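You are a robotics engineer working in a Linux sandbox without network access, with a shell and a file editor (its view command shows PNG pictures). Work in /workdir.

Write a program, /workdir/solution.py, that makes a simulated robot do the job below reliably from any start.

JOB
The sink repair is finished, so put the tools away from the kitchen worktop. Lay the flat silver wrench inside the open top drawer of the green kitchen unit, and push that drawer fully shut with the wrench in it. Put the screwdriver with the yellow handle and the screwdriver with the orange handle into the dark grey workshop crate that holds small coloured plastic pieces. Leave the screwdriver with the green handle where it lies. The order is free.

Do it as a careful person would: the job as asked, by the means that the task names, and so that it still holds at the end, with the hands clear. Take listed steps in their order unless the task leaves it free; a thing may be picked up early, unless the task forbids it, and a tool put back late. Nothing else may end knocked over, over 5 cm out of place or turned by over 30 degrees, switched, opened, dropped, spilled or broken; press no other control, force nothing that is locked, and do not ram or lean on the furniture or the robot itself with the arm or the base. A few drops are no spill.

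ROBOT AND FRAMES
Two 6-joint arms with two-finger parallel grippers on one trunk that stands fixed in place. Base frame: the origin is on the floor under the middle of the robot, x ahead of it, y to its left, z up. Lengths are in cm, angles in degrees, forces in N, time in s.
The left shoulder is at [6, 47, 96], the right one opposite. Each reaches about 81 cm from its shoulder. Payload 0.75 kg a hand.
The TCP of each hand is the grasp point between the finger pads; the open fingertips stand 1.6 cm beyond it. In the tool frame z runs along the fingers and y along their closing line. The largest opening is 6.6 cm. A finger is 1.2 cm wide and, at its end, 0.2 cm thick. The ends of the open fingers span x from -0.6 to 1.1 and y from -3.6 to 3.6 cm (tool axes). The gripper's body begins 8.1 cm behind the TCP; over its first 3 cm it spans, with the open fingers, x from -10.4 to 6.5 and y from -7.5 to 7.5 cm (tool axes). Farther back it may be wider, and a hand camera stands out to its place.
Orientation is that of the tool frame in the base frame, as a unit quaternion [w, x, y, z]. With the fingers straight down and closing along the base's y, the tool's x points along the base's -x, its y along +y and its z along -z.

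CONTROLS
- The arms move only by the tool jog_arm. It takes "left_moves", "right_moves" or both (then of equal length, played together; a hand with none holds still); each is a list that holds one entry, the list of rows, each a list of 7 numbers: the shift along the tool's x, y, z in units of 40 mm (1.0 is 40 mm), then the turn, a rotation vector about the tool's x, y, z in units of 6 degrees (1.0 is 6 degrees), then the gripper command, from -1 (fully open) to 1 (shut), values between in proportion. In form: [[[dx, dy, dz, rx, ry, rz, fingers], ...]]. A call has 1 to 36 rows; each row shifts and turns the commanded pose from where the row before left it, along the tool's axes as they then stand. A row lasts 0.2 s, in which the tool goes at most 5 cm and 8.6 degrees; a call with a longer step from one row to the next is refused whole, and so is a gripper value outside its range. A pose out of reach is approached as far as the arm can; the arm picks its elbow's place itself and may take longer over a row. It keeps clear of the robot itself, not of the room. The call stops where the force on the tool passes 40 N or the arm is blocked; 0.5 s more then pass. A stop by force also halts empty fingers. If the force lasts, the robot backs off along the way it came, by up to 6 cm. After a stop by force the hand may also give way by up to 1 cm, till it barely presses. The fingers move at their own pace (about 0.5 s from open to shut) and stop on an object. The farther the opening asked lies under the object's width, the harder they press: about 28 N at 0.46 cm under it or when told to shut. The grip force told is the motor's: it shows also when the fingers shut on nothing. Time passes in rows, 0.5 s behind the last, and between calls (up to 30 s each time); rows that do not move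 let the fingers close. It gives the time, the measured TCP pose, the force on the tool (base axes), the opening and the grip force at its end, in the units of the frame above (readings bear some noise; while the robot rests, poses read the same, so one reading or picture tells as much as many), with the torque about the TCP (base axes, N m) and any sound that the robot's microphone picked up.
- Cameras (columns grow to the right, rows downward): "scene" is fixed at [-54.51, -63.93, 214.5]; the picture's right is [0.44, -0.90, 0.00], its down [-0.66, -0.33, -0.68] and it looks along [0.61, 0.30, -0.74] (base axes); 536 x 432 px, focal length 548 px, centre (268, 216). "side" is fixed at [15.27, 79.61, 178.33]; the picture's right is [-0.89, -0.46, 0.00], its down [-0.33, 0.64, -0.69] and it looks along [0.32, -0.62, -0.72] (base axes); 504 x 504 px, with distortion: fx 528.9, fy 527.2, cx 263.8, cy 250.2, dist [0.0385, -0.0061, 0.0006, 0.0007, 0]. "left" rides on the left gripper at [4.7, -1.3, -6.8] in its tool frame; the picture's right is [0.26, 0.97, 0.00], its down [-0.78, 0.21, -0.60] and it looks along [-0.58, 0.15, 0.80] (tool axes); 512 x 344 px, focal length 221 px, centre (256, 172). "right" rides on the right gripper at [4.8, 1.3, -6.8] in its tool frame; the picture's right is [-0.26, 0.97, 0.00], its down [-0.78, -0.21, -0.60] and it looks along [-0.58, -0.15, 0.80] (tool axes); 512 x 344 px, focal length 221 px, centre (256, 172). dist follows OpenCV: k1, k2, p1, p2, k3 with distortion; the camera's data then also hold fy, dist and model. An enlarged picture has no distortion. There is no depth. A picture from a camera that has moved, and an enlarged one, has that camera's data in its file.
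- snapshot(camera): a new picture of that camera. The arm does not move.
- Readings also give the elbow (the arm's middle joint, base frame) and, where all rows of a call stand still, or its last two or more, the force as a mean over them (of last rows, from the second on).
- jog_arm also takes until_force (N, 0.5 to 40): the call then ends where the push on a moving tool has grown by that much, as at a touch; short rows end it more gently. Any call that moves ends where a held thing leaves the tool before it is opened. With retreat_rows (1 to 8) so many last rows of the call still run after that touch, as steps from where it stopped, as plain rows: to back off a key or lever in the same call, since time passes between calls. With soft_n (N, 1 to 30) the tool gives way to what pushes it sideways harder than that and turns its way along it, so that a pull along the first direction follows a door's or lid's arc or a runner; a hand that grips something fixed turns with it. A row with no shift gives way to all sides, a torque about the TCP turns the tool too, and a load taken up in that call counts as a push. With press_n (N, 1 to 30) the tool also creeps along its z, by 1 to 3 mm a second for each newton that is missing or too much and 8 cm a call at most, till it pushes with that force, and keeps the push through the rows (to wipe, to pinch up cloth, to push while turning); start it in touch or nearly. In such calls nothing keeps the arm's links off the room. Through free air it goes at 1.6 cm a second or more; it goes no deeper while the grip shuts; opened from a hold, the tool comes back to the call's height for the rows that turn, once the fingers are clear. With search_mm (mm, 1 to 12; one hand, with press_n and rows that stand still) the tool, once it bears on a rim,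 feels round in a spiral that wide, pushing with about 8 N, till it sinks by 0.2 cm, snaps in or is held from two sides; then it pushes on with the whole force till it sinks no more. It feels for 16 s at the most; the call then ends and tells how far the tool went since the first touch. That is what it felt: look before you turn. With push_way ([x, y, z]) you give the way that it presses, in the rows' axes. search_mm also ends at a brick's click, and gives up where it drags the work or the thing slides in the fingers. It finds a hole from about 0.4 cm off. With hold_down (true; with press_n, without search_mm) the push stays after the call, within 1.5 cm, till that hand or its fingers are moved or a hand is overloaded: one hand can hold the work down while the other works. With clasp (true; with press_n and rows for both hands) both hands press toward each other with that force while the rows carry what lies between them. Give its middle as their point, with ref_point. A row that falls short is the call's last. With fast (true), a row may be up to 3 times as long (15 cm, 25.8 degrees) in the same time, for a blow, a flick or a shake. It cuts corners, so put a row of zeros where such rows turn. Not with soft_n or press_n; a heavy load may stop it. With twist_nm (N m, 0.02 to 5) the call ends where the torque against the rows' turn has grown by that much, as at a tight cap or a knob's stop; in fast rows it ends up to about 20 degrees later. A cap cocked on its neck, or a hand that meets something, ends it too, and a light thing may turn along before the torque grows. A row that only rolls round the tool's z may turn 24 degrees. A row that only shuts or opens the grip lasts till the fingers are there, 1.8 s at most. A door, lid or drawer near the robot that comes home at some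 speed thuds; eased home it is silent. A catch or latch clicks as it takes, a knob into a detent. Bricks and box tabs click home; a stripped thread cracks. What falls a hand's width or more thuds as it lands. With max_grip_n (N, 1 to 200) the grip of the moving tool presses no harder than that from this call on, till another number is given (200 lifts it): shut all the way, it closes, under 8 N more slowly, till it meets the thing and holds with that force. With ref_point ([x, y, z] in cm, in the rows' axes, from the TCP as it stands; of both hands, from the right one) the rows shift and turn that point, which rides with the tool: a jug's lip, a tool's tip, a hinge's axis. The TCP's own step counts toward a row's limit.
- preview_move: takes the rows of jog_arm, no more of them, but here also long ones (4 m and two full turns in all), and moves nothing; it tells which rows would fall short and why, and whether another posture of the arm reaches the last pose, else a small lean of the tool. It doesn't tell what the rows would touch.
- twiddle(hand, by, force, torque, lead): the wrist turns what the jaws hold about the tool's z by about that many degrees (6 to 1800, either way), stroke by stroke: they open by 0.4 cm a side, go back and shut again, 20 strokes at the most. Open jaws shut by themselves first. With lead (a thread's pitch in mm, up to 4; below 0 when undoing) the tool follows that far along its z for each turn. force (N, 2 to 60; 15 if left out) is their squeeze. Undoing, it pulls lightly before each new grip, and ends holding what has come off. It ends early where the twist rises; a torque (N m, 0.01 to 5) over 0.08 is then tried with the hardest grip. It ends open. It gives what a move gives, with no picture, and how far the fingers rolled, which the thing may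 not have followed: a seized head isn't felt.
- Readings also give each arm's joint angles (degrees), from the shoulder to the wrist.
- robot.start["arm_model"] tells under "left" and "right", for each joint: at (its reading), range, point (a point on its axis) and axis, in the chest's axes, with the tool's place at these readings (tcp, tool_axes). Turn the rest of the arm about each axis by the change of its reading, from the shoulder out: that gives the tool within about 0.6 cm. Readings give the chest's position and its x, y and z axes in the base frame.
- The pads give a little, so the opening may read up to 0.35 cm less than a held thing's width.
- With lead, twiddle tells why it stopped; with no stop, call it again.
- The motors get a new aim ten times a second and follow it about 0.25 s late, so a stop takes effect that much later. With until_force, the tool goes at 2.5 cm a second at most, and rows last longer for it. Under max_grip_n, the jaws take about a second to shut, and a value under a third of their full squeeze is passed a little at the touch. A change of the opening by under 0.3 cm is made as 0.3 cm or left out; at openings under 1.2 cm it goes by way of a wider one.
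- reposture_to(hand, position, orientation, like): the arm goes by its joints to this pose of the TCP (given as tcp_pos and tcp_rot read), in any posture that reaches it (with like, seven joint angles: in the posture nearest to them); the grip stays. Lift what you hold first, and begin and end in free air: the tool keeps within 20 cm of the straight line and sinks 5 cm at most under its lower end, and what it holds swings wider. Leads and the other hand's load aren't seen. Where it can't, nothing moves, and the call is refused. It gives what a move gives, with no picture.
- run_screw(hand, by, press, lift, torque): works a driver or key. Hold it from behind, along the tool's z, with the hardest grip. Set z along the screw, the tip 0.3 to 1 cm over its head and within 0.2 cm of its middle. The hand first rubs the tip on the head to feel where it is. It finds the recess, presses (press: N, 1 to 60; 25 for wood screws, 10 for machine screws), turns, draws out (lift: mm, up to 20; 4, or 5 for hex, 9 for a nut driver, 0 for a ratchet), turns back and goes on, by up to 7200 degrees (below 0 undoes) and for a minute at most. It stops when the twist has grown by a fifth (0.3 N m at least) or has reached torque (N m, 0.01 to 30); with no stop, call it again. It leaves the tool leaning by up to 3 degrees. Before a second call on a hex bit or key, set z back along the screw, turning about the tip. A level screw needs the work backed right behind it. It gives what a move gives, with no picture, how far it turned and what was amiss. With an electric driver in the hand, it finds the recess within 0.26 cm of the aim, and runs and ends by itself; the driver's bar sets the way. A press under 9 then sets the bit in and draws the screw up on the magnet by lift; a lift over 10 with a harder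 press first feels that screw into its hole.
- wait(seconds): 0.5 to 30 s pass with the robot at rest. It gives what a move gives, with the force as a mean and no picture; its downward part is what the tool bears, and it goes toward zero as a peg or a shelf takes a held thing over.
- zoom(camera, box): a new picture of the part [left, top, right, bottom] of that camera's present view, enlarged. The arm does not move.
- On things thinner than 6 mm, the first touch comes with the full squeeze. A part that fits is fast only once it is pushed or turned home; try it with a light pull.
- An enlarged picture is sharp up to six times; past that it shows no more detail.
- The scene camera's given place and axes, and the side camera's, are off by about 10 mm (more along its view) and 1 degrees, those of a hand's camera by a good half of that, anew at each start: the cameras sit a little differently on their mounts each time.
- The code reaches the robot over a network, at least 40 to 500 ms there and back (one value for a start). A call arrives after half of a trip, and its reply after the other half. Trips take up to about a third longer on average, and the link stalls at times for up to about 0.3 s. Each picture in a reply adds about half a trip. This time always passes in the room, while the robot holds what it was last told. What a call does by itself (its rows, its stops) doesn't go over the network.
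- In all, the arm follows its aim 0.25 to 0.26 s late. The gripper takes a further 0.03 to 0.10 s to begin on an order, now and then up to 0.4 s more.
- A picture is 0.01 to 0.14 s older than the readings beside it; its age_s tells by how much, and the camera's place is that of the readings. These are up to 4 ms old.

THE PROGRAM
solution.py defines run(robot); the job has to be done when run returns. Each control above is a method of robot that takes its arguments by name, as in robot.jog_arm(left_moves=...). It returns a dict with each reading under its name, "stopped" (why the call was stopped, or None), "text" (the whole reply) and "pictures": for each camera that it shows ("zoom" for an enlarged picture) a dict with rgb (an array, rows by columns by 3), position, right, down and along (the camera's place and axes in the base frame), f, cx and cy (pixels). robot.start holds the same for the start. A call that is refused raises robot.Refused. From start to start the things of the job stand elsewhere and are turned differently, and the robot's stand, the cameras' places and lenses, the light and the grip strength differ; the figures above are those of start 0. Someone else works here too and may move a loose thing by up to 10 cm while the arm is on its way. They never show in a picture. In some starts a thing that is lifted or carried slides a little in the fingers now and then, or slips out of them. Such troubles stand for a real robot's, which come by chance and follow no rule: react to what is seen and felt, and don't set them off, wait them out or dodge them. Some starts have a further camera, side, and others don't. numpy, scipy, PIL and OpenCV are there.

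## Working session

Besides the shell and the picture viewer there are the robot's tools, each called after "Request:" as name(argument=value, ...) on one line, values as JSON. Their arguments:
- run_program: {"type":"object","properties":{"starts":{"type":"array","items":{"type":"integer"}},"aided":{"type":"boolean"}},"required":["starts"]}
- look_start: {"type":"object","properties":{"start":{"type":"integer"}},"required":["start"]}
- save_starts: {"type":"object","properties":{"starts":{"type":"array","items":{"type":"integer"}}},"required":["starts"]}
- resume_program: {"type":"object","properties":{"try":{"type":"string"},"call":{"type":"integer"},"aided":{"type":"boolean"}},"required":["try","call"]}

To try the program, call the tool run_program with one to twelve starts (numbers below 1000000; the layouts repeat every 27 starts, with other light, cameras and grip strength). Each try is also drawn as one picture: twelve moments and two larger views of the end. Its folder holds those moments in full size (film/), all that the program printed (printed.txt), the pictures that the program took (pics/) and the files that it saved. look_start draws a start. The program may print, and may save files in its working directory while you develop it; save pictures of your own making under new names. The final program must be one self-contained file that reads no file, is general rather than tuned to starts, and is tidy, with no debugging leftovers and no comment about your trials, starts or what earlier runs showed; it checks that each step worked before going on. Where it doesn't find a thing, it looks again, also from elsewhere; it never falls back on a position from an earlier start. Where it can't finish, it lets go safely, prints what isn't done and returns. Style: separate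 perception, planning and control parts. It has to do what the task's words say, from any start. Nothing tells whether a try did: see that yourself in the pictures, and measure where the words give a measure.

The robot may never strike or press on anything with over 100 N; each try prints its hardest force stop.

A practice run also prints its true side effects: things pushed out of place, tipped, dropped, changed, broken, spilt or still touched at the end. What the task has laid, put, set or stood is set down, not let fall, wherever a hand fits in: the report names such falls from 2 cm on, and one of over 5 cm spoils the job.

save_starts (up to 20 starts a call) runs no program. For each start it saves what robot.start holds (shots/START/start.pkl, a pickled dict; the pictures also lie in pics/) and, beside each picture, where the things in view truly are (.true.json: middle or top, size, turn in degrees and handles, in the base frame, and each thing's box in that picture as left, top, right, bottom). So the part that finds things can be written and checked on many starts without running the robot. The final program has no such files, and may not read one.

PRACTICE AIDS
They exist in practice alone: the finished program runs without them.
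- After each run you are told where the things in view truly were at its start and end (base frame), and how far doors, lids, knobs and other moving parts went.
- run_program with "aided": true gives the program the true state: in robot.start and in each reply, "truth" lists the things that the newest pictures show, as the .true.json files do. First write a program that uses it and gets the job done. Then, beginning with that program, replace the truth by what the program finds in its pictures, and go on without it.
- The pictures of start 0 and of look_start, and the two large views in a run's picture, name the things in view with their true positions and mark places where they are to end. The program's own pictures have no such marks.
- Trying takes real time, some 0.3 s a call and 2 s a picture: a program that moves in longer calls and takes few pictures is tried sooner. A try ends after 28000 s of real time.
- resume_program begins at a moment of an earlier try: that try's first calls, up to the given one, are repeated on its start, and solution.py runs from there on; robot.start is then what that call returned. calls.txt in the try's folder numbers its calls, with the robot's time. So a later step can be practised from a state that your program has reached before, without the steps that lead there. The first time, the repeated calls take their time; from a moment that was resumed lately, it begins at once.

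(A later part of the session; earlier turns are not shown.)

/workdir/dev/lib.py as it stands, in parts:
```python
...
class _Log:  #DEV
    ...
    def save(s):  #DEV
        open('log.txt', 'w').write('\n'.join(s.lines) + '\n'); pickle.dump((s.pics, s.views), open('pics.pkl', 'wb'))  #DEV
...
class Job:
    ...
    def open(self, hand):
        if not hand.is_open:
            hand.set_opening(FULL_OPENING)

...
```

Request:
run_program(starts=[1014,1027,1055,1083,1100,1112,1140,1170,1199,1229,1259,1293])

```text
start 1014: the program ran to its end; ended at 453 s after 255 calls; force stops 0; side effects: none; picture: runs/044_start1014/film.png
truly, at the start (base frame, cm): ten millimeter wrench middle [58.0, -31.1, 91.3], turned -107.0 degrees; top kitchen unit drawer inside top [49.8, -72.9, 76.8], turned -90.0 degrees; top kitchen unit drawer middle [43.2, -72.9, 78.7], slid to 32.0 (shut 0.0, open 47.5); screwdriver middle [47.0, -5.3, 92.1], turned 82.0 degrees; scrap crate middle [63.0, 42.4, 97.2], turned 94.0 degrees; screwdriver middle [47.0, 15.7, 92.1], turned 82.0 degrees; failed print middle [51.8, 44.7, 92.8], turned -109.0 degrees; failed print middle [52.5, 54.7, 92.7], turned 35.0 degrees; failed print middle [54.8, 48.8, 92.8], turned -143.0 degrees; failed print middle [54.7, 39.9, 92.8], turned -118.0 degrees; failed print middle [61.2, 43.5, 92.8], turned 109.0 degrees; failed print middle [60.9, 38.6, 92.9], turned 81.0 degrees; failed print middle [60.9, 56.9, 92.7], turned -35.0 degrees; failed print middle [59.7, 32.0, 92.9], turned 97.0 degrees; failed print middle [63.8, 50.3, 92.8], turned -104.0 degrees; failed print middle [66.0, 43.9, 92.8], turned -77.0 degrees
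truly, at the end (base frame, cm): ten millimeter wrench middle [71.7, -64.1, 77.0], turned 178.0 degrees; top kitchen unit drawer middle [75.2, -72.9, 78.7], slid to 0.0 (shut 0.0, open 47.5); screwdriver middle [59.7, 36.5, 94.0], turned -133.0 degrees; scrap crate middle [63.0, 42.4, 97.2], turned 94.0 degrees; screwdriver middle [57.3, 46.4, 93.7], turned -39.0 degrees; failed print middle [52.5, 54.7, 92.7], turned 35.0 degrees; failed print middle [51.8, 44.7, 92.8], turned -109.0 degrees; failed print middle [54.8, 48.8, 92.8], turned -143.0 degrees
truly, parts that move: top kitchen unit drawer slides from 0 (shut) to 475 (open) mm: 320 at the start, -0 to 320 on the way, 0 at the end; toaster cancel button slides from 0 (shut) to 2 (open) mm: -0 at the start, -0 to -0 on the way, -0 at the end; toaster browning dial turns from 0 (shut) to 250 (open) degrees: 100 at the start, 100 to 100 on the way, 100 at the end; toaster lever slides from 0 (shut) to 76 (open) mm: -0 at the start, -0 to -0 on the way, -0 at the end
While trying to put the yellow screwdriver into the crate: it slipped out of the fingers.

start 1027: the program ran to its end; ended at 301 s after 198 calls; force stops 1, the hardest at 40 N; side effects: none; picture: runs/044_start1027/film.png
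truly, at the start (base frame, cm): ten millimeter wrench middle [62.3, -42.7, 91.3], turned -20.0 degrees; top kitchen unit drawer inside top [54.8, -77.9, 76.8], turned -90.0 degrees; top kitchen unit drawer middle [48.2, -77.9, 78.7], slid to 32.0 (shut 0.0, open 47.5); screwdriver middle [52.0, -10.3, 92.1], turned 82.0 degrees; scrap crate middle [73.4, 39.9, 97.0], turned 11.0 degrees; screwdriver middle [52.0, 10.7, 92.1], turned 82.0 degrees; failed print middle [58.1, 43.5, 92.6], turned 94.0 degrees; failed print middle [60.3, 37.1, 92.6], turned 172.0 degrees; failed print middle [62.7, 41.7, 92.6], turned 15.0 degrees; failed print middle [61.3, 28.0, 92.6], turned 91.0 degrees
truly, at the end (base frame, cm): ten millimeter wrench middle [77.4, -66.5, 77.0], turned -30.0 degrees; top kitchen unit drawer middle [80.2, -77.9, 78.7], slid to -0.0 (shut 0.0, open 47.5); screwdriver middle [69.8, 41.6, 94.9], turned 47.0 degrees; scrap crate middle [73.4, 39.9, 97.0], turned 12.0 degrees; screwdriver middle [66.1, 41.7, 92.6], turned -12.0 degrees
truly, parts that move: top kitchen unit drawer slides from 0 (shut) to 475 (open) mm: 320 at the start, 0 to 320 on the way, -0 at the end; third kitchen unit drawer slides from 0 (shut) to 475 (open) mm: 0 at the start, 0 to 0 on the way, 0 at the end

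start 1055: the program ran to its end; ended at 314 s after 192 calls; force stops 1, the hardest at 40 N; side effects: none; picture: runs/044_start1055/film.png
truly, at the start (base frame, cm): ten millimeter wrench middle [67.9, -44.5, 91.3], turned -66.0 degrees; top kitchen unit drawer inside top [59.8, -72.8, 76.8], turned -90.0 degrees; top kitchen unit drawer middle [53.2, -72.8, 78.7], slid to 32.0 (shut 0.0, open 47.5); screwdriver middle [57.0, -5.3, 92.1], turned 82.0 degrees; scrap crate middle [79.6, 44.9, 97.0], turned -176.0 degrees; screwdriver middle [57.0, 15.7, 92.1], turned 82.0 degrees; failed print middle [63.0, 47.3, 92.6], turned 156.0 degrees; failed print middle [62.9, 52.7, 92.6], turned 6.0 degrees; failed print middle [65.0, 42.8, 92.6], turned 56.0 degrees; failed print middle [67.8, 52.1, 92.6], turned 9.0 degrees
truly, at the end (base frame, cm): ten millimeter wrench middle [80.3, -64.3, 77.0], turned 178.0 degrees; top kitchen unit drawer middle [85.2, -72.8, 78.7], slid to 0.0 (shut 0.0, open 47.5); screwdriver middle [72.9, 48.7, 94.9], turned 89.0 degrees; scrap crate middle [79.4, 44.9, 97.0], turned -176.0 degrees; screwdriver middle [71.3, 42.5, 93.4], turned 155.0 degrees
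truly, parts that move: top kitchen unit drawer slides from 0 (shut) to 475 (open) mm: 320 at the start, -0 to 320 on the way, 0 at the end; toaster cancel button slides from 0 (shut) to 2 (open) mm: -0 at the start, -0 to -0 on the way, -0 at the end; second kitchen unit drawer slides from 0 (shut) to 475 (open) mm: 0 at the start, 0 to 0 on the way, 0 at the end; third kitchen unit drawer slides from 0 (shut) to 475 (open) mm: 0 at the start, 0 to 0 on the way, 0 at the end; toaster lever slides from 0 (shut) to 76 (open) mm: -0 at the start, -0 to -0 on the way, -0 at the end

start 1083: the program ran to its end; ended at 328 s after 191 calls; force stops 5, the hardest at 40 N; side effects: screwdriver was let fall 2 cm into its place; picture: runs/044_start1083/film.png
truly, at the start (base frame, cm): ten millimeter wrench middle [73.0, -39.7, 91.3], turned 40.0 degrees; top kitchen unit drawer inside top [59.8, -72.9, 76.8], turned -90.0 degrees; top kitchen unit drawer middle [53.2, -72.9, 78.7], slid to 32.0 (shut 0.0, open 47.5); screwdriver middle [57.0, -5.3, 92.1], turned 82.0 degrees; scrap crate middle [79.2, 40.3, 97.2], turned -8.0 degrees; screwdriver middle [57.0, 15.7, 92.1], turned 82.0 degrees; failed print middle [65.9, 48.6, 92.7], turned 75.0 degrees; failed print middle [65.6, 53.4, 92.7], turned -12.0 degrees; failed print middle [65.9, 41.9, 92.8], turned 152.0 degrees; failed print middle [63.9, 32.9, 92.9], turned 72.0 degrees
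truly, at the end (base frame, cm): ten millimeter wrench middle [81.3, -70.3, 77.0], turned 2.0 degrees; top kitchen unit drawer middle [85.2, -72.9, 78.7], slid to 0.0 (shut 0.0, open 47.5); screwdriver middle [72.5, 48.5, 92.7], turned 67.0 degrees; scrap crate middle [79.2, 40.3, 97.2], turned -8.0 degrees; screwdriver middle [72.9, 40.3, 92.8], turned -120.0 degrees
truly, parts that move: top kitchen unit drawer slides from 0 (shut) to 475 (open) mm: 320 at the start, -0 to 320.3 on the way, 0 at the end; toaster browning dial turns from 0 (shut) to 250 (open) degrees: 100 at the start, 100 to 100 on the way, 100 at the end; third kitchen unit drawer slides from 0 (shut) to 475 (open) mm: 0 at the start, 0 to 0 on the way, 0 at the end; toaster lever slides from 0 (shut) to 76 (open) mm: -0 at the start, -0 to -0 on the way, -0 at the end

start 1100: the program ran to its end; ended at 335 s after 192 calls; force stops 0; side effects: none; picture: runs/044_start1100/film.png
truly, at the start (base frame, cm): ten millimeter wrench middle [73.5, -41.1, 91.3], turned -73.0 degrees; top kitchen unit drawer inside top [59.8, -72.9, 76.8], turned -90.0 degrees; top kitchen unit drawer middle [53.2, -72.9, 78.7], slid to 32.0 (shut 0.0, open 47.5); screwdriver middle [57.0, -5.3, 92.1], turned 82.0 degrees; scrap crate middle [76.6, 42.2, 97.2], turned 6.0 degrees; screwdriver middle [57.0, 15.7, 92.1], turned 82.0 degrees; failed print middle [60.3, 51.8, 92.7], turned 2.0 degrees; failed print middle [61.8, 47.2, 92.7], turned 89.0 degrees; failed print middle [63.3, 40.6, 92.8], turned 166.0 degrees; failed print middle [65.0, 52.4, 92.7], turned 169.0 degrees; failed print middle [66.2, 45.0, 92.8], turned 10.0 degrees; failed print middle [63.4, 31.5, 92.9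], turned 85.0 degrees
truly, at the end (base frame, cm): ten millimeter wrench middle [80.4, -65.9, 77.0], turned 179.0 degrees; top kitchen unit drawer middle [85.2, -72.9, 78.7], slid to 0.0 (shut 0.0, open 47.5); screwdriver middle [68.8, 50.8, 95.0], turned 78.0 degrees; scrap crate middle [76.6, 42.2, 97.2], turned 6.0 degrees; screwdriver middle [70.8, 43.3, 93.7], turned 55.0 degrees
truly, parts that move: top kitchen unit drawer slides from 0 (shut) to 475 (open) mm: 320 at the start, -0 to 320.3 on the way, 0 at the end; second kitchen unit drawer slides from 0 (shut) to 475 (open) mm: 0 at the start, 0 to 0 on the way, 0 at the end; third kitchen unit drawer slides from 0 (shut) to 475 (open) mm: 0 at the start, 0 to 0 on the way, 0 at the end; toaster lever slides from 0 (shut) to 76 (open) mm: -0 at the start, -0 to -0 on the way, -0 at the end

start 1112: the program ran to its end; ended at 389 s after 204 calls; force stops 0; side effects: none; picture: runs/044_start1112/film.png
truly, at the start (base frame, cm): ten millimeter wrench middle [63.1, -40.8, 91.3], turned -123.0 degrees; top kitchen unit drawer inside top [54.8, -72.9, 76.8], turned -90.0 degrees; top kitchen unit drawer middle [48.2, -72.9, 78.7], slid to 32.0 (shut 0.0, open 47.5); screwdriver middle [52.0, -5.3, 92.1], turned 82.0 degrees; scrap crate middle [72.8, 42.4, 97.2], turned -176.0 degrees; screwdriver middle [52.0, 15.7, 92.1], turned 82.0 degrees; failed print middle [56.3, 44.6, 92.8], turned 156.0 degrees; failed print middle [56.1, 50.1, 92.7], turned 6.0 degrees; failed print middle [58.2, 40.2, 92.8], turned 56.0 degrees; failed print middle [61.0, 49.4, 92.7], turned 9.0 degrees; failed print middle [60.5, 31.7, 92.9], turned 126.0 degrees; failed print middle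 [64.8, 43.1, 92.8], turned -13.0 degrees; failed print middle [66.9, 47.8, 92.7], turned -64.0 degrees; failed print middle [67.4, 53.1, 92.7], turned -80.0 degrees; failed print middle [66.3, 34.1, 92.9], turned -53.0 degrees
truly, at the end (base frame, cm): ten millimeter wrench middle [76.1, -65.2, 77.0], turned 175.0 degrees; top kitchen unit drawer middle [80.2, -72.9, 78.7], slid to 0.0 (shut 0.0, open 47.5); screwdriver middle [70.8, 46.2, 95.0], turned -83.0 degrees; scrap crate middle [72.8, 42.4, 97.2], turned -176.0 degrees; screwdriver middle [64.1, 41.4, 93.6], turned -127.0 degrees; failed print middle [56.2, 50.1, 92.7], turned 6.0 degrees
truly, parts that move: top kitchen unit drawer slides from 0 (shut) to 475 (open) mm: 320 at the start, -0 to 320 on the way, 0 at the end; second kitchen unit drawer slides from 0 (shut) to 475 (open) mm: 0 at the start, 0 to 0 on the way, 0 at the end; third kitchen unit drawer slides from 0 (shut) to 475 (open) mm: 0 at the start, 0 to 0 on the way, 0 at the end; toaster lever slides from 0 (shut) to 76 (open) mm: -0 at the start, -0 to -0 on the way, -0 at the end

start 1140: the program ran to its end; ended at 343 s after 201 calls; force stops 0; side effects: none; picture: runs/044_start1140/film.png
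truly, at the start (base frame, cm): ten millimeter wrench middle [65.6, -38.9, 91.3], turned 37.0 degrees; top kitchen unit drawer inside top [54.8, -72.9, 76.8], turned -90.0 degrees; top kitchen unit drawer middle [48.2, -72.9, 78.7], slid to 32.0 (shut 0.0, open 47.5); screwdriver middle [52.0, -5.3, 92.1], turned 82.0 degrees; scrap crate middle [77.0, 42.6, 97.0], turned -2.0 degrees; screwdriver middle [52.0, 15.7, 92.1], turned 82.0 degrees; failed print middle [62.1, 54.3, 92.6], turned -6.0 degrees; failed print middle [62.9, 49.5, 92.6], turned 81.0 degrees; failed print middle [63.6, 42.8, 92.6], turned 158.0 degrees; failed print middle [62.5, 33.7, 92.6], turned 78.0 degrees; failed print middle [67.0, 46.8, 92.6], turned 2.0 degrees; failed print middle [66.8, 54.3, 92.6], turned 161.0 degrees
truly, at the end (base frame, cm): ten millimeter wrench middle [76.7, -65.2, 77.0], turned 4.0 degrees; top kitchen unit drawer middle [80.2, -72.9, 78.7], slid to 0.0 (shut 0.0, open 47.5); screwdriver middle [68.9, 43.3, 94.9], turned 45.0 degrees; scrap crate middle [76.6, 42.7, 97.0], turned -2.0 degrees; screwdriver middle [69.7, 37.2, 94.9], turned 103.0 degrees
truly, parts that move: top kitchen unit drawer slides from 0 (shut) to 475 (open) mm: 320 at the start, 0 to 320.3 on the way, 0 at the end; toaster browning dial turns from 0 (shut) to 250 (open) degrees: 100 at the start, 100 to 100 on the way, 100 at the end; toaster lever slides from 0 (shut) to 76 (open) mm: -0 at the start, -0 to -0 on the way, -0 at the end

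start 1170: the program ran to its end; ended at 358 s after 228 calls; force stops 0; side effects: none; picture: runs/044_start1170/film.png
truly, at the start (base frame, cm): ten millimeter wrench middle [68.5, -44.8, 91.3], turned 108.0 degrees; top kitchen unit drawer inside top [54.8, -72.9, 76.8], turned -90.0 degrees; top kitchen unit drawer middle [48.2, -72.9, 78.7], slid to 32.0 (shut 0.0, open 47.5); screwdriver middle [52.0, -5.3, 92.1], turned 82.0 degrees; scrap crate middle [74.2, 43.3, 97.2], turned 10.0 degrees; screwdriver middle [52.0, 15.7, 92.1], turned 82.0 degrees; failed print middle [57.2, 51.5, 92.7], turned 6.0 degrees; failed print middle [59.0, 47.1, 92.7], turned 93.0 degrees; failed print middle [61.0, 40.7, 92.8], turned 170.0 degrees; failed print middle [61.8, 52.6, 92.7], turned 173.0 degrees; failed print middle [63.6, 45.3, 92.8], turned 14.0 degrees; failed print middle [61.9, 31.5, 92.9], turned 90.0 degrees
truly, at the end (base frame, cm): ten millimeter wrench middle [76.1, -65.5, 77.0], turned 4.0 degrees; top kitchen unit drawer middle [80.2, -72.9, 78.7], slid to 0.0 (shut 0.0, open 47.5); screwdriver middle [66.4, 47.0, 94.5], turned -90.0 degrees; scrap crate middle [74.2, 43.3, 97.2], turned 10.0 degrees; screwdriver middle [65.4, 41.6, 92.8], turned 75.0 degrees
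truly, parts that move: top kitchen unit drawer slides from 0 (shut) to 475 (open) mm: 320 at the start, 0 to 320.5 on the way, 0 at the end; toaster browning dial turns from 0 (shut) to 250 (open) degrees: 100 at the start, 100 to 100 on the way, 100 at the end; toaster cancel button slides from 0 (shut) to 2 (open) mm: -0 at the start, -0 to -0 on the way, -0 at the end; second kitchen unit drawer slides from 0 (shut) to 475 (open) mm: 0 at the start, 0 to 0 on the way, 0 at the end; third kitchen unit drawer slides from 0 (shut) to 475 (open) mm: 0 at the start, 0 to 0 on the way, 0 at the end; toaster lever slides from 0 (shut) to 76 (open) mm: -0 at the start, -0 to -0 on the way, -0 at the end
While trying to put the orange screwdriver into the crate: it slipped out of the fingers.

start 1199: the program ran to its end; ended at 323 s after 199 calls; force stops 0; side effects: none; picture: runs/044_start1199/film.png
truly, at the start (base frame, cm): ten millimeter wrench middle [70.0, -42.7, 91.3], turned 50.0 degrees; top kitchen unit drawer inside top [54.8, -72.9, 76.8], turned -90.0 degrees; top kitchen unit drawer middle [48.2, -72.9, 78.7], slid to 32.0 (shut 0.0, open 47.5); screwdriver middle [52.0, -5.3, 92.1], turned 82.0 degrees; scrap crate middle [75.5, 42.9, 97.2], turned 19.0 degrees; screwdriver middle [52.0, 15.7, 92.1], turned 82.0 degrees; failed print middle [59.9, 44.4, 92.8], turned 102.0 degrees; failed print middle [62.9, 38.3, 92.9], turned 179.0 degrees; failed print middle [64.7, 43.3, 92.8], turned 23.0 degrees
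truly, at the end (base frame, cm): ten millimeter wrench middle [75.6, -65.4, 77.0], turned 0.0 degrees; top kitchen unit drawer middle [80.2, -72.9, 78.7], slid to 0.0 (shut 0.0, open 47.5); screwdriver middle [71.6, 38.1, 95.0], turned -63.0 degrees; scrap crate middle [75.5, 43.0, 97.2], turned 19.0 degrees; screwdriver middle [67.4, 43.6, 92.7], turned -68.0 degrees
truly, parts that move: top kitchen unit drawer slides from 0 (shut) to 475 (open) mm: 320 at the start, -0 to 320 on the way, 0 at the end; second kitchen unit drawer slides from 0 (shut) to 475 (open) mm: 0 at the start, 0 to 0 on the way, 0 at the end; toaster browning dial turns from 0 (shut) to 250 (open) degrees: 100 at the start, 100 to 100 on the way, 100 at the end; toaster lever slides from 0 (shut) to 76 (open) mm: -0 at the start, -0 to -0 on the way, -0 at the end; third kitchen unit drawer slides from 0 (shut) to 475 (open) mm: 0 at the start, 0 to 0 on the way, 0 at the end

start 1229: the program ran to its end; ended at 325 s after 208 calls; force stops 0; side effects: none; picture: runs/044_start1229/film.png
truly, at the start (base frame, cm): ten millimeter wrench middle [71.3, -38.0, 91.3], turned -163.0 degrees; top kitchen unit drawer inside top [54.8, -72.8, 76.8], turned -90.0 degrees; top kitchen unit drawer middle [48.2, -72.8, 78.7], slid to 32.0 (shut 0.0, open 47.5); screwdriver middle [52.0, -5.3, 92.1], turned 82.0 degrees; scrap crate middle [78.5, 48.6, 97.0], turned 178.0 degrees; screwdriver middle [52.0, 15.7, 92.1], turned 82.0 degrees; failed print middle [62.2, 52.5, 92.6], turned 151.0 degrees; failed print middle [63.7, 47.9, 92.6], turned 50.0 degrees; failed print middle [62.6, 57.9, 92.6], turned 1.0 degrees; failed print middle [65.2, 39.2, 92.6], turned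 120.0 degrees
truly, at the end (base frame, cm): ten millimeter wrench middle [76.3, -65.1, 77.0], turned 177.0 degrees; top kitchen unit drawer middle [80.2, -72.8, 78.7], slid to 0.0 (shut 0.0, open 47.5); screwdriver middle [71.2, 44.8, 95.3], turned 138.0 degrees; scrap crate middle [78.4, 48.6, 97.0], turned 178.0 degrees; screwdriver middle [68.1, 47.9, 93.5], turned 146.0 degrees
truly, parts that move: top kitchen unit drawer slides from 0 (shut) to 475 (open) mm: 320 at the start, -0 to 320.2 on the way, 0 at the end; toaster browning dial turns from 0 (shut) to 250 (open) degrees: 100 at the start, 100 to 100 on the way, 100 at the end; second kitchen unit drawer slides from 0 (shut) to 475 (open) mm: 0 at the start, 0 to 0 on the way, 0 at the end; third kitchen unit drawer slides from 0 (shut) to 475 (open) mm: 0 at the start, 0 to 0 on the way, 0 at the end; toaster lever slides from 0 (shut) to 76 (open) mm: -0 at the start, -0 to -0 on the way, -0 at the end

start 1259: the program ran to its end; ended at 373 s after 226 calls; force stops 0; side effects: none; picture: runs/044_start1259/film.png
truly, at the start (base frame, cm): ten millimeter wrench middle [60.6, -38.5, 91.3], turned 19.0 degrees; top kitchen unit drawer inside top [54.8, -72.8, 76.8], turned -90.0 degrees; top kitchen unit drawer middle [48.2, -72.8, 78.7], slid to 32.0 (shut 0.0, open 47.5); screwdriver middle [52.0, -5.3, 92.1], turned 82.0 degrees; scrap crate middle [78.2, 43.0, 97.2], turned 167.0 degrees; screwdriver middle [52.0, 15.7, 92.1], turned 82.0 degrees; failed print middle [63.0, 49.8, 92.8], turned 140.0 degrees; failed print middle [63.6, 45.0, 92.8], turned 39.0 degrees; failed print middle [63.4, 36.2, 92.9], turned 109.0 degrees; failed print middle [64.4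, 55.1, 92.7], turned -10.0 degrees
truly, at the end (base frame, cm): ten millimeter wrench middle [75.7, -65.8, 77.0], turned 1.0 degrees; top kitchen unit drawer middle [80.2, -72.8, 78.7], slid to 0.0 (shut 0.0, open 47.5); screwdriver middle [70.3, 42.7, 95.5], turned -74.0 degrees; scrap crate middle [78.1, 43.0, 97.2], turned 167.0 degrees; screwdriver middle [68.4, 43.9, 93.6], turned 139.0 degrees
truly, parts that move: top kitchen unit drawer slides from 0 (shut) to 475 (open) mm: 320 at the start, 0 to 320.1 on the way, 0 at the end; toaster browning dial turns from 0 (shut) to 250 (open) degrees: 100 at the start, 100 to 100 on the way, 100 at the end; third kitchen unit drawer slides from 0 (shut) to 475 (open) mm: 0 at the start, 0 to 0 on the way, 0 at the end; toaster lever slides from 0 (shut) to 76 (open) mm: -0 at the start, -0 to -0 on the way, -0 at the end
While trying to put the yellow screwdriver into the crate: it slipped out of the fingers.

start 1293: the program ran to its end; ended at 288 s after 167 calls; force stops 0; side effects: none; picture: runs/044_start1293/film.png
truly, at the start (base frame, cm): ten millimeter wrench middle [62.7, -32.7, 91.3], turned -56.0 degrees; top kitchen unit drawer inside top [54.8, -62.9, 76.8], turned -90.0 degrees; top kitchen unit drawer middle [48.2, -62.9, 78.7], slid to 32.0 (shut 0.0, open 47.5); screwdriver middle [52.0, 4.7, 92.1], turned 82.0 degrees; scrap crate middle [75.3, 54.1, 97.2], turned 164.0 degrees; screwdriver middle [52.0, 25.7, 92.1], turned 82.0 degrees; failed print middle [60.1, 48.3, 92.9], turned 106.0 degrees; failed print middle [60.8, 57.0, 92.8], turned 36.0 degrees; failed print middle [60.5, 61.9, 92.7], turned 137.0 degrees; failed print middle [66.4, 48.5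, 92.9], turned -73.0 degrees; failed print middle [62.3, 67.1, 92.7], turned -14.0 degrees
truly, at the end (base frame, cm): ten millimeter wrench middle [76.4, -56.8, 77.0], turned -1.0 degrees; top kitchen unit drawer middle [80.2, -62.9, 78.7], slid to -0.0 (shut 0.0, open 47.5); screwdriver middle [73.1, 62.3, 94.6], turned -134.0 degrees; scrap crate middle [75.3, 54.1, 97.2], turned 164.0 degrees; screwdriver middle [66.1, 55.4, 93.6], turned 142.0 degrees
truly, parts that move: top kitchen unit drawer slides from 0 (shut) to 475 (open) mm: 320 at the start, -0 to 320.2 on the way, -0 at the end; second kitchen unit drawer slides from 0 (shut) to 475 (open) mm: 0 at the start, 0 to 0 on the way, 0 at the end; toaster lever slides from 0 (shut) to 76 (open) mm: -0 at the start, -0 to -0 on the way, -0 at the end; third kitchen unit drawer slides from 0 (shut) to 475 (open) mm: 0 at the start, 0 to 0 on the way, 0 at the end
```

```bash
cd /workdir && ls runs/044_start1083 runs/044_start1083/film | head -40 && python3 - <<'EOF'
from PIL import Image, ImageDraw
import glob
S=[1014,1027,1055,1083,1100,1112,1140,1170,1199,1229,1259,1293]
M=Image.new('RGB',(4*496,3*400))
for i,s in enumerate(S):
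    im=Image.open(f'runs/044_start{s}/film.png').convert('RGB').crop((72,600,568,1000))
    ImageDraw.Draw(im).text((4,385),str(s),fill=(255,255,255))
    M.paste(im,((i%4)*496,(i//4)*400))
M.save('dev/g.png')
EOF
grep -n -i "stop" runs/044_start1083/calls.txt | cut -c1-260 | head -20; head -5 runs/044_start1083/calls.txt | cut -c1-200
```

```text
runs/044_start1083:
calls.txt
film
film.png
pics
printed.txt
solution.py

runs/044_start1083/film:
00_0s.png
01_17s.png
02_41s.png
03_64s.png
04_93s.png
05_118s.png
06_133s.png
07_162s.png
08_190s.png
09_233s.png
10_270s.png
11_328s.png
1 0.2 s snapshot
2 4.1 s jog_arm
3 4.3 s snapshot
4 7.7 s jog_arm
5 10.6 s jog_arm
```

View /workdir/dev/g.png

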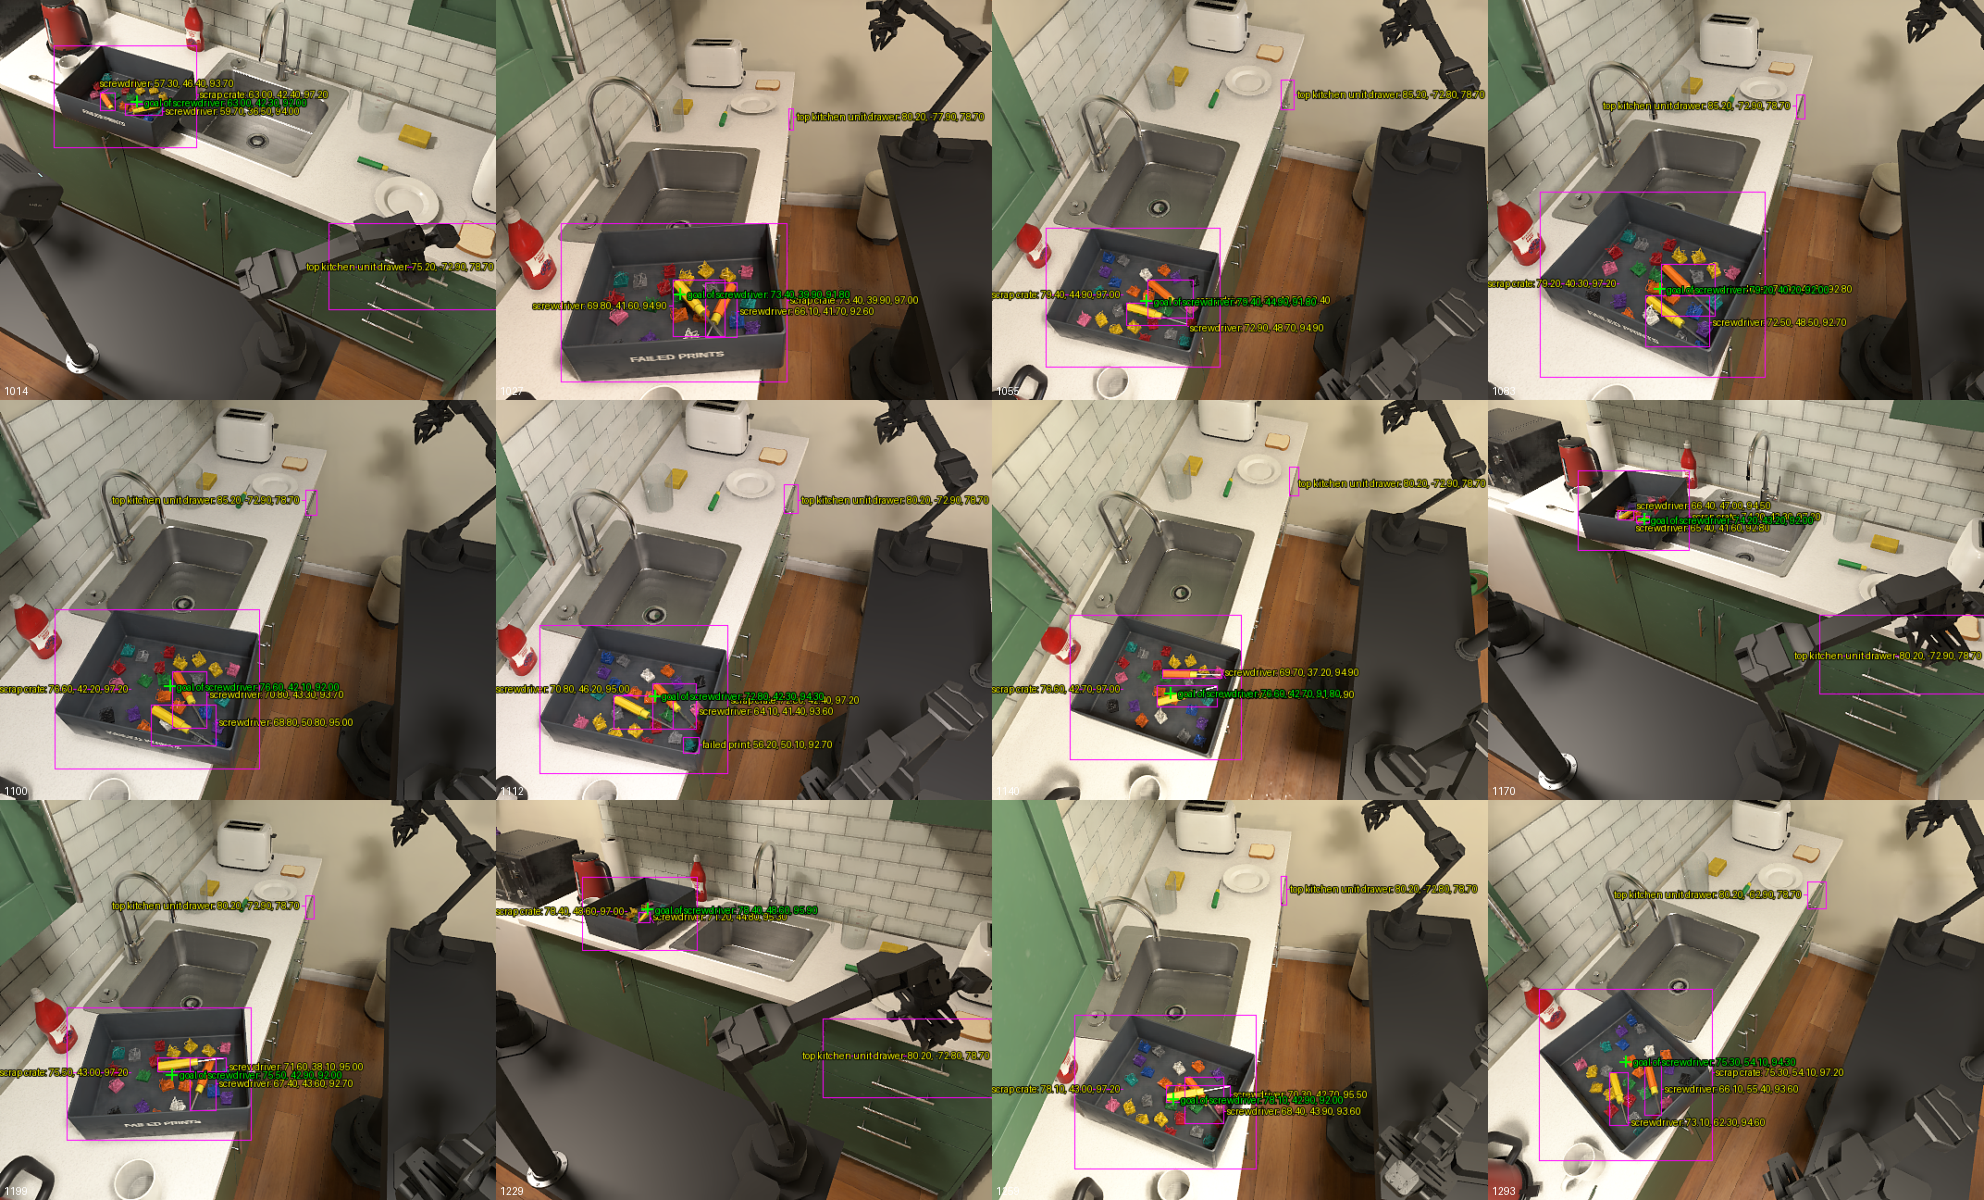

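```bash
cd /workdir && md5sum solution.py && python3 -c "
done={15,1,2,3,20,5,6,9,11,14,17,24}
rest=[l for l in range(27) if l not in done]
print([2025+27*i+l for i,l in enumerate(rest)], [(2025+27*i+l)%27 for i,l in enumerate(rest)])"
```

```text
5a664b67d6712a42940bfbec5e50d3c0  solution.py
[2025, 2056, 2086, 2114, 2143, 2172, 2200, 2230, 2259, 2287, 2316, 2344, 2372, 2401, 2429] [0, 4, 7, 8, 10, 12, 13, 16, 18, 19, 21, 22, 23, 25, 26]
```

Request:
run_program(starts=[2025,2056,2086,2114,2143,2172,2200,2230])

```text
start 2025: the program ran to its end; ended at 337 s after 186 calls; force stops 0; side effects: none; picture: runs/045_start2025/film.png
truly, at the start (base frame, cm): ten millimeter wrench middle [66.0, -30.6, 91.3], turned 99.0 degrees; top kitchen unit drawer inside top [54.8, -72.8, 76.8], turned -90.0 degrees; top kitchen unit drawer middle [48.2, -72.8, 78.7], slid to 32.0 (shut 0.0, open 47.5); screwdriver middle [52.0, -5.3, 92.1], turned 82.0 degrees; scrap crate middle [71.9, 43.0, 97.2], turned 85.0 degrees; screwdriver middle [52.0, 15.7, 92.1], turned 82.0 degrees; failed print middle [61.1, 47.0, 92.8], turned -117.0 degrees; failed print middle [63.3, 41.8, 92.8], turned -126.0 degrees; failed print middle [63.3, 56.7, 92.7], turned 27.0 degrees; failed print middle [64.7, 50.6, 92.8], turned -152.0 degrees; failed print middle [64.1, 29.3, 92.9], turned 168.0 degrees
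truly, at the end (base frame, cm): ten millimeter wrench middle [76.9, -61.4, 77.0], turned 31.0 degrees; top kitchen unit drawer middle [80.2, -72.8, 78.7], slid to 0.0 (shut 0.0, open 47.5); screwdriver middle [69.7, 48.9, 95.0], turned -76.0 degrees; scrap crate middle [72.0, 43.3, 97.2], turned 84.0 degrees; screwdriver middle [68.5, 36.6, 92.8], turned -88.0 degrees
truly, parts that move: top kitchen unit drawer slides from 0 (shut) to 475 (open) mm: 320 at the start, 0 to 320 on the way, 0 at the end; second kitchen unit drawer slides from 0 (shut) to 475 (open) mm: 0 at the start, 0 to 0 on the way, 0 at the end; toaster browning dial turns from 0 (shut) to 250 (open) degrees: 100 at the start, 100 to 100 on the way, 100 at the end; toaster lever slides from 0 (shut) to 76 (open) mm: -0 at the start, -0 to -0 on the way, -0 at the end; third kitchen unit drawer slides from 0 (shut) to 475 (open) mm: 0 at the start, 0 to 0 on the way, 0 at the end

start 2056: the program ran to its end; ended at 351 s after 209 calls; force stops 0; side effects: none; picture: runs/045_start2056/film.png
truly, at the start (base frame, cm): ten millimeter wrench middle [61.7, -53.7, 91.3], turned 160.0 degrees; top kitchen unit drawer inside top [49.8, -87.9, 76.8], turned -90.0 degrees; top kitchen unit drawer middle [43.2, -87.9, 78.7], slid to 32.0 (shut 0.0, open 47.5); screwdriver middle [47.0, -20.3, 92.1], turned 82.0 degrees; scrap crate middle [73.5, 31.8, 97.0], turned 7.0 degrees; screwdriver middle [47.0, 0.7, 92.1], turned 82.0 degrees; mug middle [65.0, 56.8, 95.7], turned 90.0 degrees; teaspoon middle [59.5, 65.0, 91.7], turned 100.0 degrees
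truly, at the end (base frame, cm): ten millimeter wrench middle [70.8, -80.8, 77.0], turned 1.0 degrees; top kitchen unit drawer middle [75.1, -87.9, 78.7], slid to 0.01 (shut 0.0, open 47.5); screwdriver middle [62.8, 37.3, 93.7], turned -58.0 degrees; scrap crate middle [73.5, 31.8, 97.0], turned 7.0 degrees; screwdriver middle [64.0, 30.8, 92.6], turned -118.0 degrees; teaspoon middle [59.5, 65.0, 91.7], turned 100.0 degrees
truly, parts that move: top kitchen unit drawer slides from 0 (shut) to 475 (open) mm: 320 at the start, 0 to 320 on the way, 0.1 at the end; toaster browning dial turns from 0 (shut) to 250 (open) degrees: 100 at the start, 100 to 100 on the way, 100 at the end; second kitchen unit drawer slides from 0 (shut) to 475 (open) mm: 0 at the start, 0 to 0 on the way, 0 at the end; third kitchen unit drawer slides from 0 (shut) to 475 (open) mm: 0 at the start, 0 to 0 on the way, 0 at the end

start 2086: the program ran to its end; ended at 314 s after 204 calls; force stops 0; side effects: none; picture: runs/045_start2086/film.png
truly, at the start (base frame, cm): ten millimeter wrench middle [76.8, -33.7, 91.3], turned 75.0 degrees; top kitchen unit drawer inside top [49.8, -72.9, 76.8], turned -90.0 degrees; top kitchen unit drawer middle [43.2, -72.9, 78.7], slid to 32.0 (shut 0.0, open 47.5); screwdriver middle [47.0, -5.3, 92.1], turned 82.0 degrees; scrap crate middle [76.2, 43.5, 97.2], turned 173.0 degrees; screwdriver middle [47.0, 15.7, 92.1], turned 82.0 degrees; failed print middle [60.4, 48.8, 92.8], turned 146.0 degrees; failed print middle [61.5, 44.0, 92.8], turned 45.0 degrees; failed print middle [61.3, 54.1, 92.7], turned -5.0 degrees; failed print middle [62.1, 35.3, 92.9], turned 115.0 degrees; failed print middle [65.9, 52.6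, 92.7], turned -2.0 degrees; failed print middle [68.5, 45.6, 92.8], turned -24.0 degrees
truly, at the end (base frame, cm): ten millimeter wrench middle [70.1, -70.5, 77.0], turned -2.0 degrees; top kitchen unit drawer middle [75.2, -72.9, 78.7], slid to 0.0 (shut 0.0, open 47.5); screwdriver middle [74.8, 46.4, 95.2], turned 93.0 degrees; scrap crate middle [76.2, 43.4, 97.2], turned 173.0 degrees; screwdriver middle [67.5, 42.2, 93.6], turned 147.0 degrees
truly, parts that move: top kitchen unit drawer slides from 0 (shut) to 475 (open) mm: 320 at the start, 0 to 320 on the way, 0 at the end; tap lever turns from 0 (shut) to 40 (open) degrees: -0 at the start, -0 to -0 on the way, -0 at the end; toaster browning dial turns from 0 (shut) to 250 (open) degrees: 100 at the start, 100 to 100 on the way, 100 at the end; second kitchen unit drawer slides from 0 (shut) to 475 (open) mm: 0 at the start, 0 to 0 on the way, 0 at the end; toaster lever slides from 0 (shut) to 76 (open) mm: -0 at the start, -0 to -0 on the way, -0 at the end; third kitchen unit drawer slides from 0 (shut) to 475 (open) mm: 0 at the start, 0 to 0 on the way, 0 at the end

start 2114: the program ran to its end; ended at 318 s after 199 calls; force stops 0; side effects: none; picture: runs/045_start2114/film.png
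truly, at the start (base frame, cm): ten millimeter wrench middle [58.4, -35.7, 91.3], turned 59.0 degrees; top kitchen unit drawer inside top [49.8, -72.9, 76.8], turned -90.0 degrees; top kitchen unit drawer middle [43.2, -72.9, 78.7], slid to 32.0 (shut 0.0, open 47.5); screwdriver middle [47.0, -5.3, 92.1], turned 82.0 degrees; scrap crate middle [70.4, 43.6, 97.2], turned 10.0 degrees; screwdriver middle [47.0, 15.7, 92.1], turned 82.0 degrees; failed print middle [55.2, 47.5, 92.7], turned 93.0 degrees; failed print middle [57.2, 41.1, 92.8], turned 170.0 degrees; failed print middle [59.8, 45.6, 92.8], turned 14.0 degrees; failed print middle [58.0, 31.9, 92.9], turned 89.0 degrees; failed print middle [62.5, 33.8, 92.9], turned -31.0 degrees; failed print middle [66.5, 45.2, 92.8], turned -3.0 degrees; failed print middle [65.5, 38.1, 92.8], turned 133.0 degrees; failed print middle [67.0, 51.5, 92.7], turned 159.0 degrees
truly, at the end (base frame, cm): ten millimeter wrench middle [70.5, -59.8, 77.0], turned 31.0 degrees; top kitchen unit drawer middle [75.2, -72.9, 78.7], slid to 0.0 (shut 0.0, open 47.5); screwdriver middle [71.0, 48.2, 93.6], turned -113.0 degrees; scrap crate middle [70.4, 43.6, 97.2], turned 10.0 degrees; screwdriver middle [62.6, 42.5, 93.5], turned -98.0 degrees; failed print middle [55.2, 47.5, 92.7], turned 93.0 degrees
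truly, parts that move: top kitchen unit drawer slides from 0 (shut) to 475 (open) mm: 320 at the start, 0 to 320 on the way, 0 at the end; third kitchen unit drawer slides from 0 (shut) to 475 (open) mm: 0 at the start, 0 to 0 on the way, 0 at the end; toaster lever slides from 0 (shut) to 76 (open) mm: -0 at the start, -0 to -0 on the way, -0 at the end

start 2143: the program ran to its end; ended at 577 s after 350 calls; force stops 0; side effects: none; picture: runs/045_start2143/film.png
truly, at the start (base frame, cm): ten millimeter wrench middle [68.7, -35.4, 91.3], turned -123.0 degrees; top kitchen unit drawer inside top [54.8, -72.9, 76.8], turned -90.0 degrees; top kitchen unit drawer middle [48.2, -72.9, 78.7], slid to 32.0 (shut 0.0, open 47.5); screwdriver middle [52.0, -5.3, 92.1], turned 82.0 degrees; scrap crate middle [77.0, 42.8, 97.2], turned 159.0 degrees; screwdriver middle [52.0, 15.7, 92.1], turned 82.0 degrees; failed print middle [61.4, 38.2, 92.9], turned 101.0 degrees; failed print middle [62.8, 46.9, 92.8], turned 31.0 degrees; failed print middle [62.9, 51.8, 92.7], turned 132.0 degrees; failed print middle [65.1, 56.7, 92.7], turned -18.0 degrees
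truly, at the end (base frame, cm): ten millimeter wrench middle [75.0, -65.5, 77.0], turned 175.0 degrees; top kitchen unit drawer middle [80.2, -72.9, 78.7], slid to -0.0 (shut 0.0, open 47.5); screwdriver middle [66.9, 41.8, 92.8], turned -88.0 degrees; scrap crate middle [76.8, 42.8, 97.2], turned 160.0 degrees; screwdriver middle [69.0, 45.8, 93.6], turned 44.0 degrees
truly, parts that move: top kitchen unit drawer slides from 0 (shut) to 475 (open) mm: 320 at the start, -0 to 320 on the way, -0 at the end; toaster browning dial turns from 0 (shut) to 250 (open) degrees: 100 at the start, 100 to 100 on the way, 100 at the end; toaster lever slides from 0 (shut) to 76 (open) mm: -0 at the start, -0 to -0 on the way, -0 at the end; third kitchen unit drawer slides from 0 (shut) to 475 (open) mm: 0 at the start, 0 to 0 on the way, 0 at the end
While trying to put the orange screwdriver into the crate: it slipped out of the fingers.
While trying to put the orange screwdriver into the crate: it slipped out of the fingers.
While trying to put the yellow screwdriver into the crate: it slipped out of the fingers.
While trying to put the yellow screwdriver into the crate: it slipped out of the fingers.
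While trying to put the yellow screwdriver into the crate: it slipped out of the fingers.

start 2172: the program ran to its end; ended at 314 s after 173 calls; force stops 0; side effects: none; picture: runs/045_start2172/film.png
truly, at the start (base frame, cm): ten millimeter wrench middle [64.8, -41.8, 91.3], turned 87.0 degrees; top kitchen unit drawer inside top [54.8, -67.9, 76.8], turned -90.0 degrees; top kitchen unit drawer middle [48.2, -67.9, 78.7], slid to 32.0 (shut 0.0, open 47.5); screwdriver middle [52.0, -0.3, 92.1], turned 82.0 degrees; scrap crate middle [75.8, 54.6, 97.0], turned -180.0 degrees; screwdriver middle [52.0, 20.7, 92.1], turned 82.0 degrees; failed print middle [59.4, 57.9, 92.6], turned 153.0 degrees; failed print middle [61.1, 53.3, 92.6], turned 52.0 degrees; failed print middle [62.9, 44.7, 92.6], turned 122.0 degrees; failed print middle [59.6, 63.3, 92.6], turned 3.0 degrees; failed print middle [64.4, 62.4, 92.6], turned 6.0 degrees
truly, at the end (base frame, cm): ten millimeter wrench middle [76.5, -61.4, 77.0], turned 2.0 degrees; top kitchen unit drawer middle [80.2, -67.9, 78.7], slid to -0.0 (shut 0.0, open 47.5); screwdriver middle [68.2, 58.0, 94.6], turned 12.0 degrees; scrap crate middle [75.8, 54.6, 97.0], turned -180.0 degrees; screwdriver middle [64.4, 52.4, 93.8], turned -132.0 degrees; failed print middle [59.6, 63.3, 92.6], turned 3.0 degrees
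truly, parts that move: top kitchen unit drawer slides from 0 (shut) to 475 (open) mm: 320 at the start, -0 to 320.3 on the way, -0 at the end; toaster cancel button slides from 0 (shut) to 2 (open) mm: -0 at the start, -0 to -0 on the way, -0 at the end; second kitchen unit drawer slides from 0 (shut) to 475 (open) mm: 0 at the start, 0 to 0 on the way, 0 at the end; third kitchen unit drawer slides from 0 (shut) to 475 (open) mm: 0 at the start, 0 to 0 on the way, 0 at the end; toaster lever slides from 0 (shut) to 76 (open) mm: -0 at the start, -0 to -0 on the way, -0 at the end

start 2200: the program ran to its end; ended at 298 s after 187 calls; force stops 0; side effects: none; picture: runs/045_start2200/film.png
truly, at the start (base frame, cm): ten millimeter wrench middle [66.6, -38.0, 91.3], turned -74.0 degrees; top kitchen unit drawer inside top [54.8, -72.9, 76.8], turned -90.0 degrees; top kitchen unit drawer middle [48.2, -72.9, 78.7], slid to 32.0 (shut 0.0, open 47.5); screwdriver middle [52.0, -5.3, 92.1], turned 82.0 degrees; scrap crate middle [74.7, 48.7, 97.0], turned 1.0 degrees; screwdriver middle [52.0, 15.7, 92.1], turned 82.0 degrees; failed print middle [61.3, 48.3, 92.6], turned 161.0 degrees; failed print middle [60.3, 54.9, 92.6], turned 84.0 degrees; failed print middle [59.2, 59.6, 92.6], turned -3.0 degrees; failed print middle [64.5, 52.4, 92.6], turned 5.0 degrees; failed print middle [64.0, 59.9, 92.6], turned 164.0 degrees
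truly, at the end (base frame, cm): ten millimeter wrench middle [77.0, -62.6, 77.0], turned -153.0 degrees; top kitchen unit drawer middle [80.2, -72.9, 78.7], slid to 0.0 (shut 0.0, open 47.5); screwdriver middle [69.3, 48.8, 94.5], turned -79.0 degrees; scrap crate middle [74.5, 48.8, 97.0], turned 1.0 degrees; screwdriver middle [66.6, 51.8, 92.6], turned 168.0 degrees; failed print middle [59.1, 59.6, 92.6], turned -3.0 degrees
truly, parts that move: top kitchen unit drawer slides from 0 (shut) to 475 (open) mm: 320 at the start, 0 to 320 on the way, 0 at the end; toaster cancel button slides from 0 (shut) to 2 (open) mm: -0 at the start, -0 to -0 on the way, -0 at the end; toaster browning dial turns from 0 (shut) to 250 (open) degrees: 100 at the start, 100 to 100 on the way, 100 at the end; toaster lever slides from 0 (shut) to 76 (open) mm: -0 at the start, -0 to -0 on the way, -0 at the end

start 2230: the program ran to its end; ended at 333 s after 194 calls; force stops 0; side effects: none; picture: runs/045_start2230/film.png
truly, at the start (base frame, cm): ten millimeter wrench middle [63.6, -36.6, 91.3], turned -125.0 degrees; top kitchen unit drawer inside top [54.8, -72.9, 76.8], turned -90.0 degrees; top kitchen unit drawer middle [48.2, -72.9, 78.7], slid to 32.0 (shut 0.0, open 47.5); screwdriver middle [52.0, -5.3, 92.1], turned 82.0 degrees; scrap crate middle [80.7, 49.2, 97.0], turned 1.0 degrees; screwdriver middle [52.0, 15.7, 92.1], turned 82.0 degrees; failed print middle [66.3, 55.4, 92.6], turned 84.0 degrees; failed print middle [67.3, 48.8, 92.6], turned 161.0 degrees; failed print middle [66.7, 39.6, 92.6], turned 80.0 degrees; failed print middle [65.2, 60.1, 92.6], turned -3.0 degrees
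truly, at the end (base frame, cm): ten millimeter wrench middle [75.9, -64.9, 77.0], turned -179.0 degrees; top kitchen unit drawer middle [80.2, -72.9, 78.7], slid to -0.0 (shut 0.0, open 47.5); screwdriver middle [72.5, 55.7, 94.7], turned -109.0 degrees; scrap crate middle [80.7, 49.2, 97.0], turned 1.0 degrees; screwdriver middle [73.7, 51.8, 93.3], turned 37.0 degrees
truly, parts that move: top kitchen unit drawer slides from 0 (shut) to 475 (open) mm: 320 at the start, 0 to 320.2 on the way, -0 at the end; second kitchen unit drawer slides from 0 (shut) to 475 (open) mm: 0 at the start, 0 to 0 on the way, 0 at the end; third kitchen unit drawer slides from 0 (shut) to 475 (open) mm: 0 at the start, 0 to 0 on the way, 0 at the end
```

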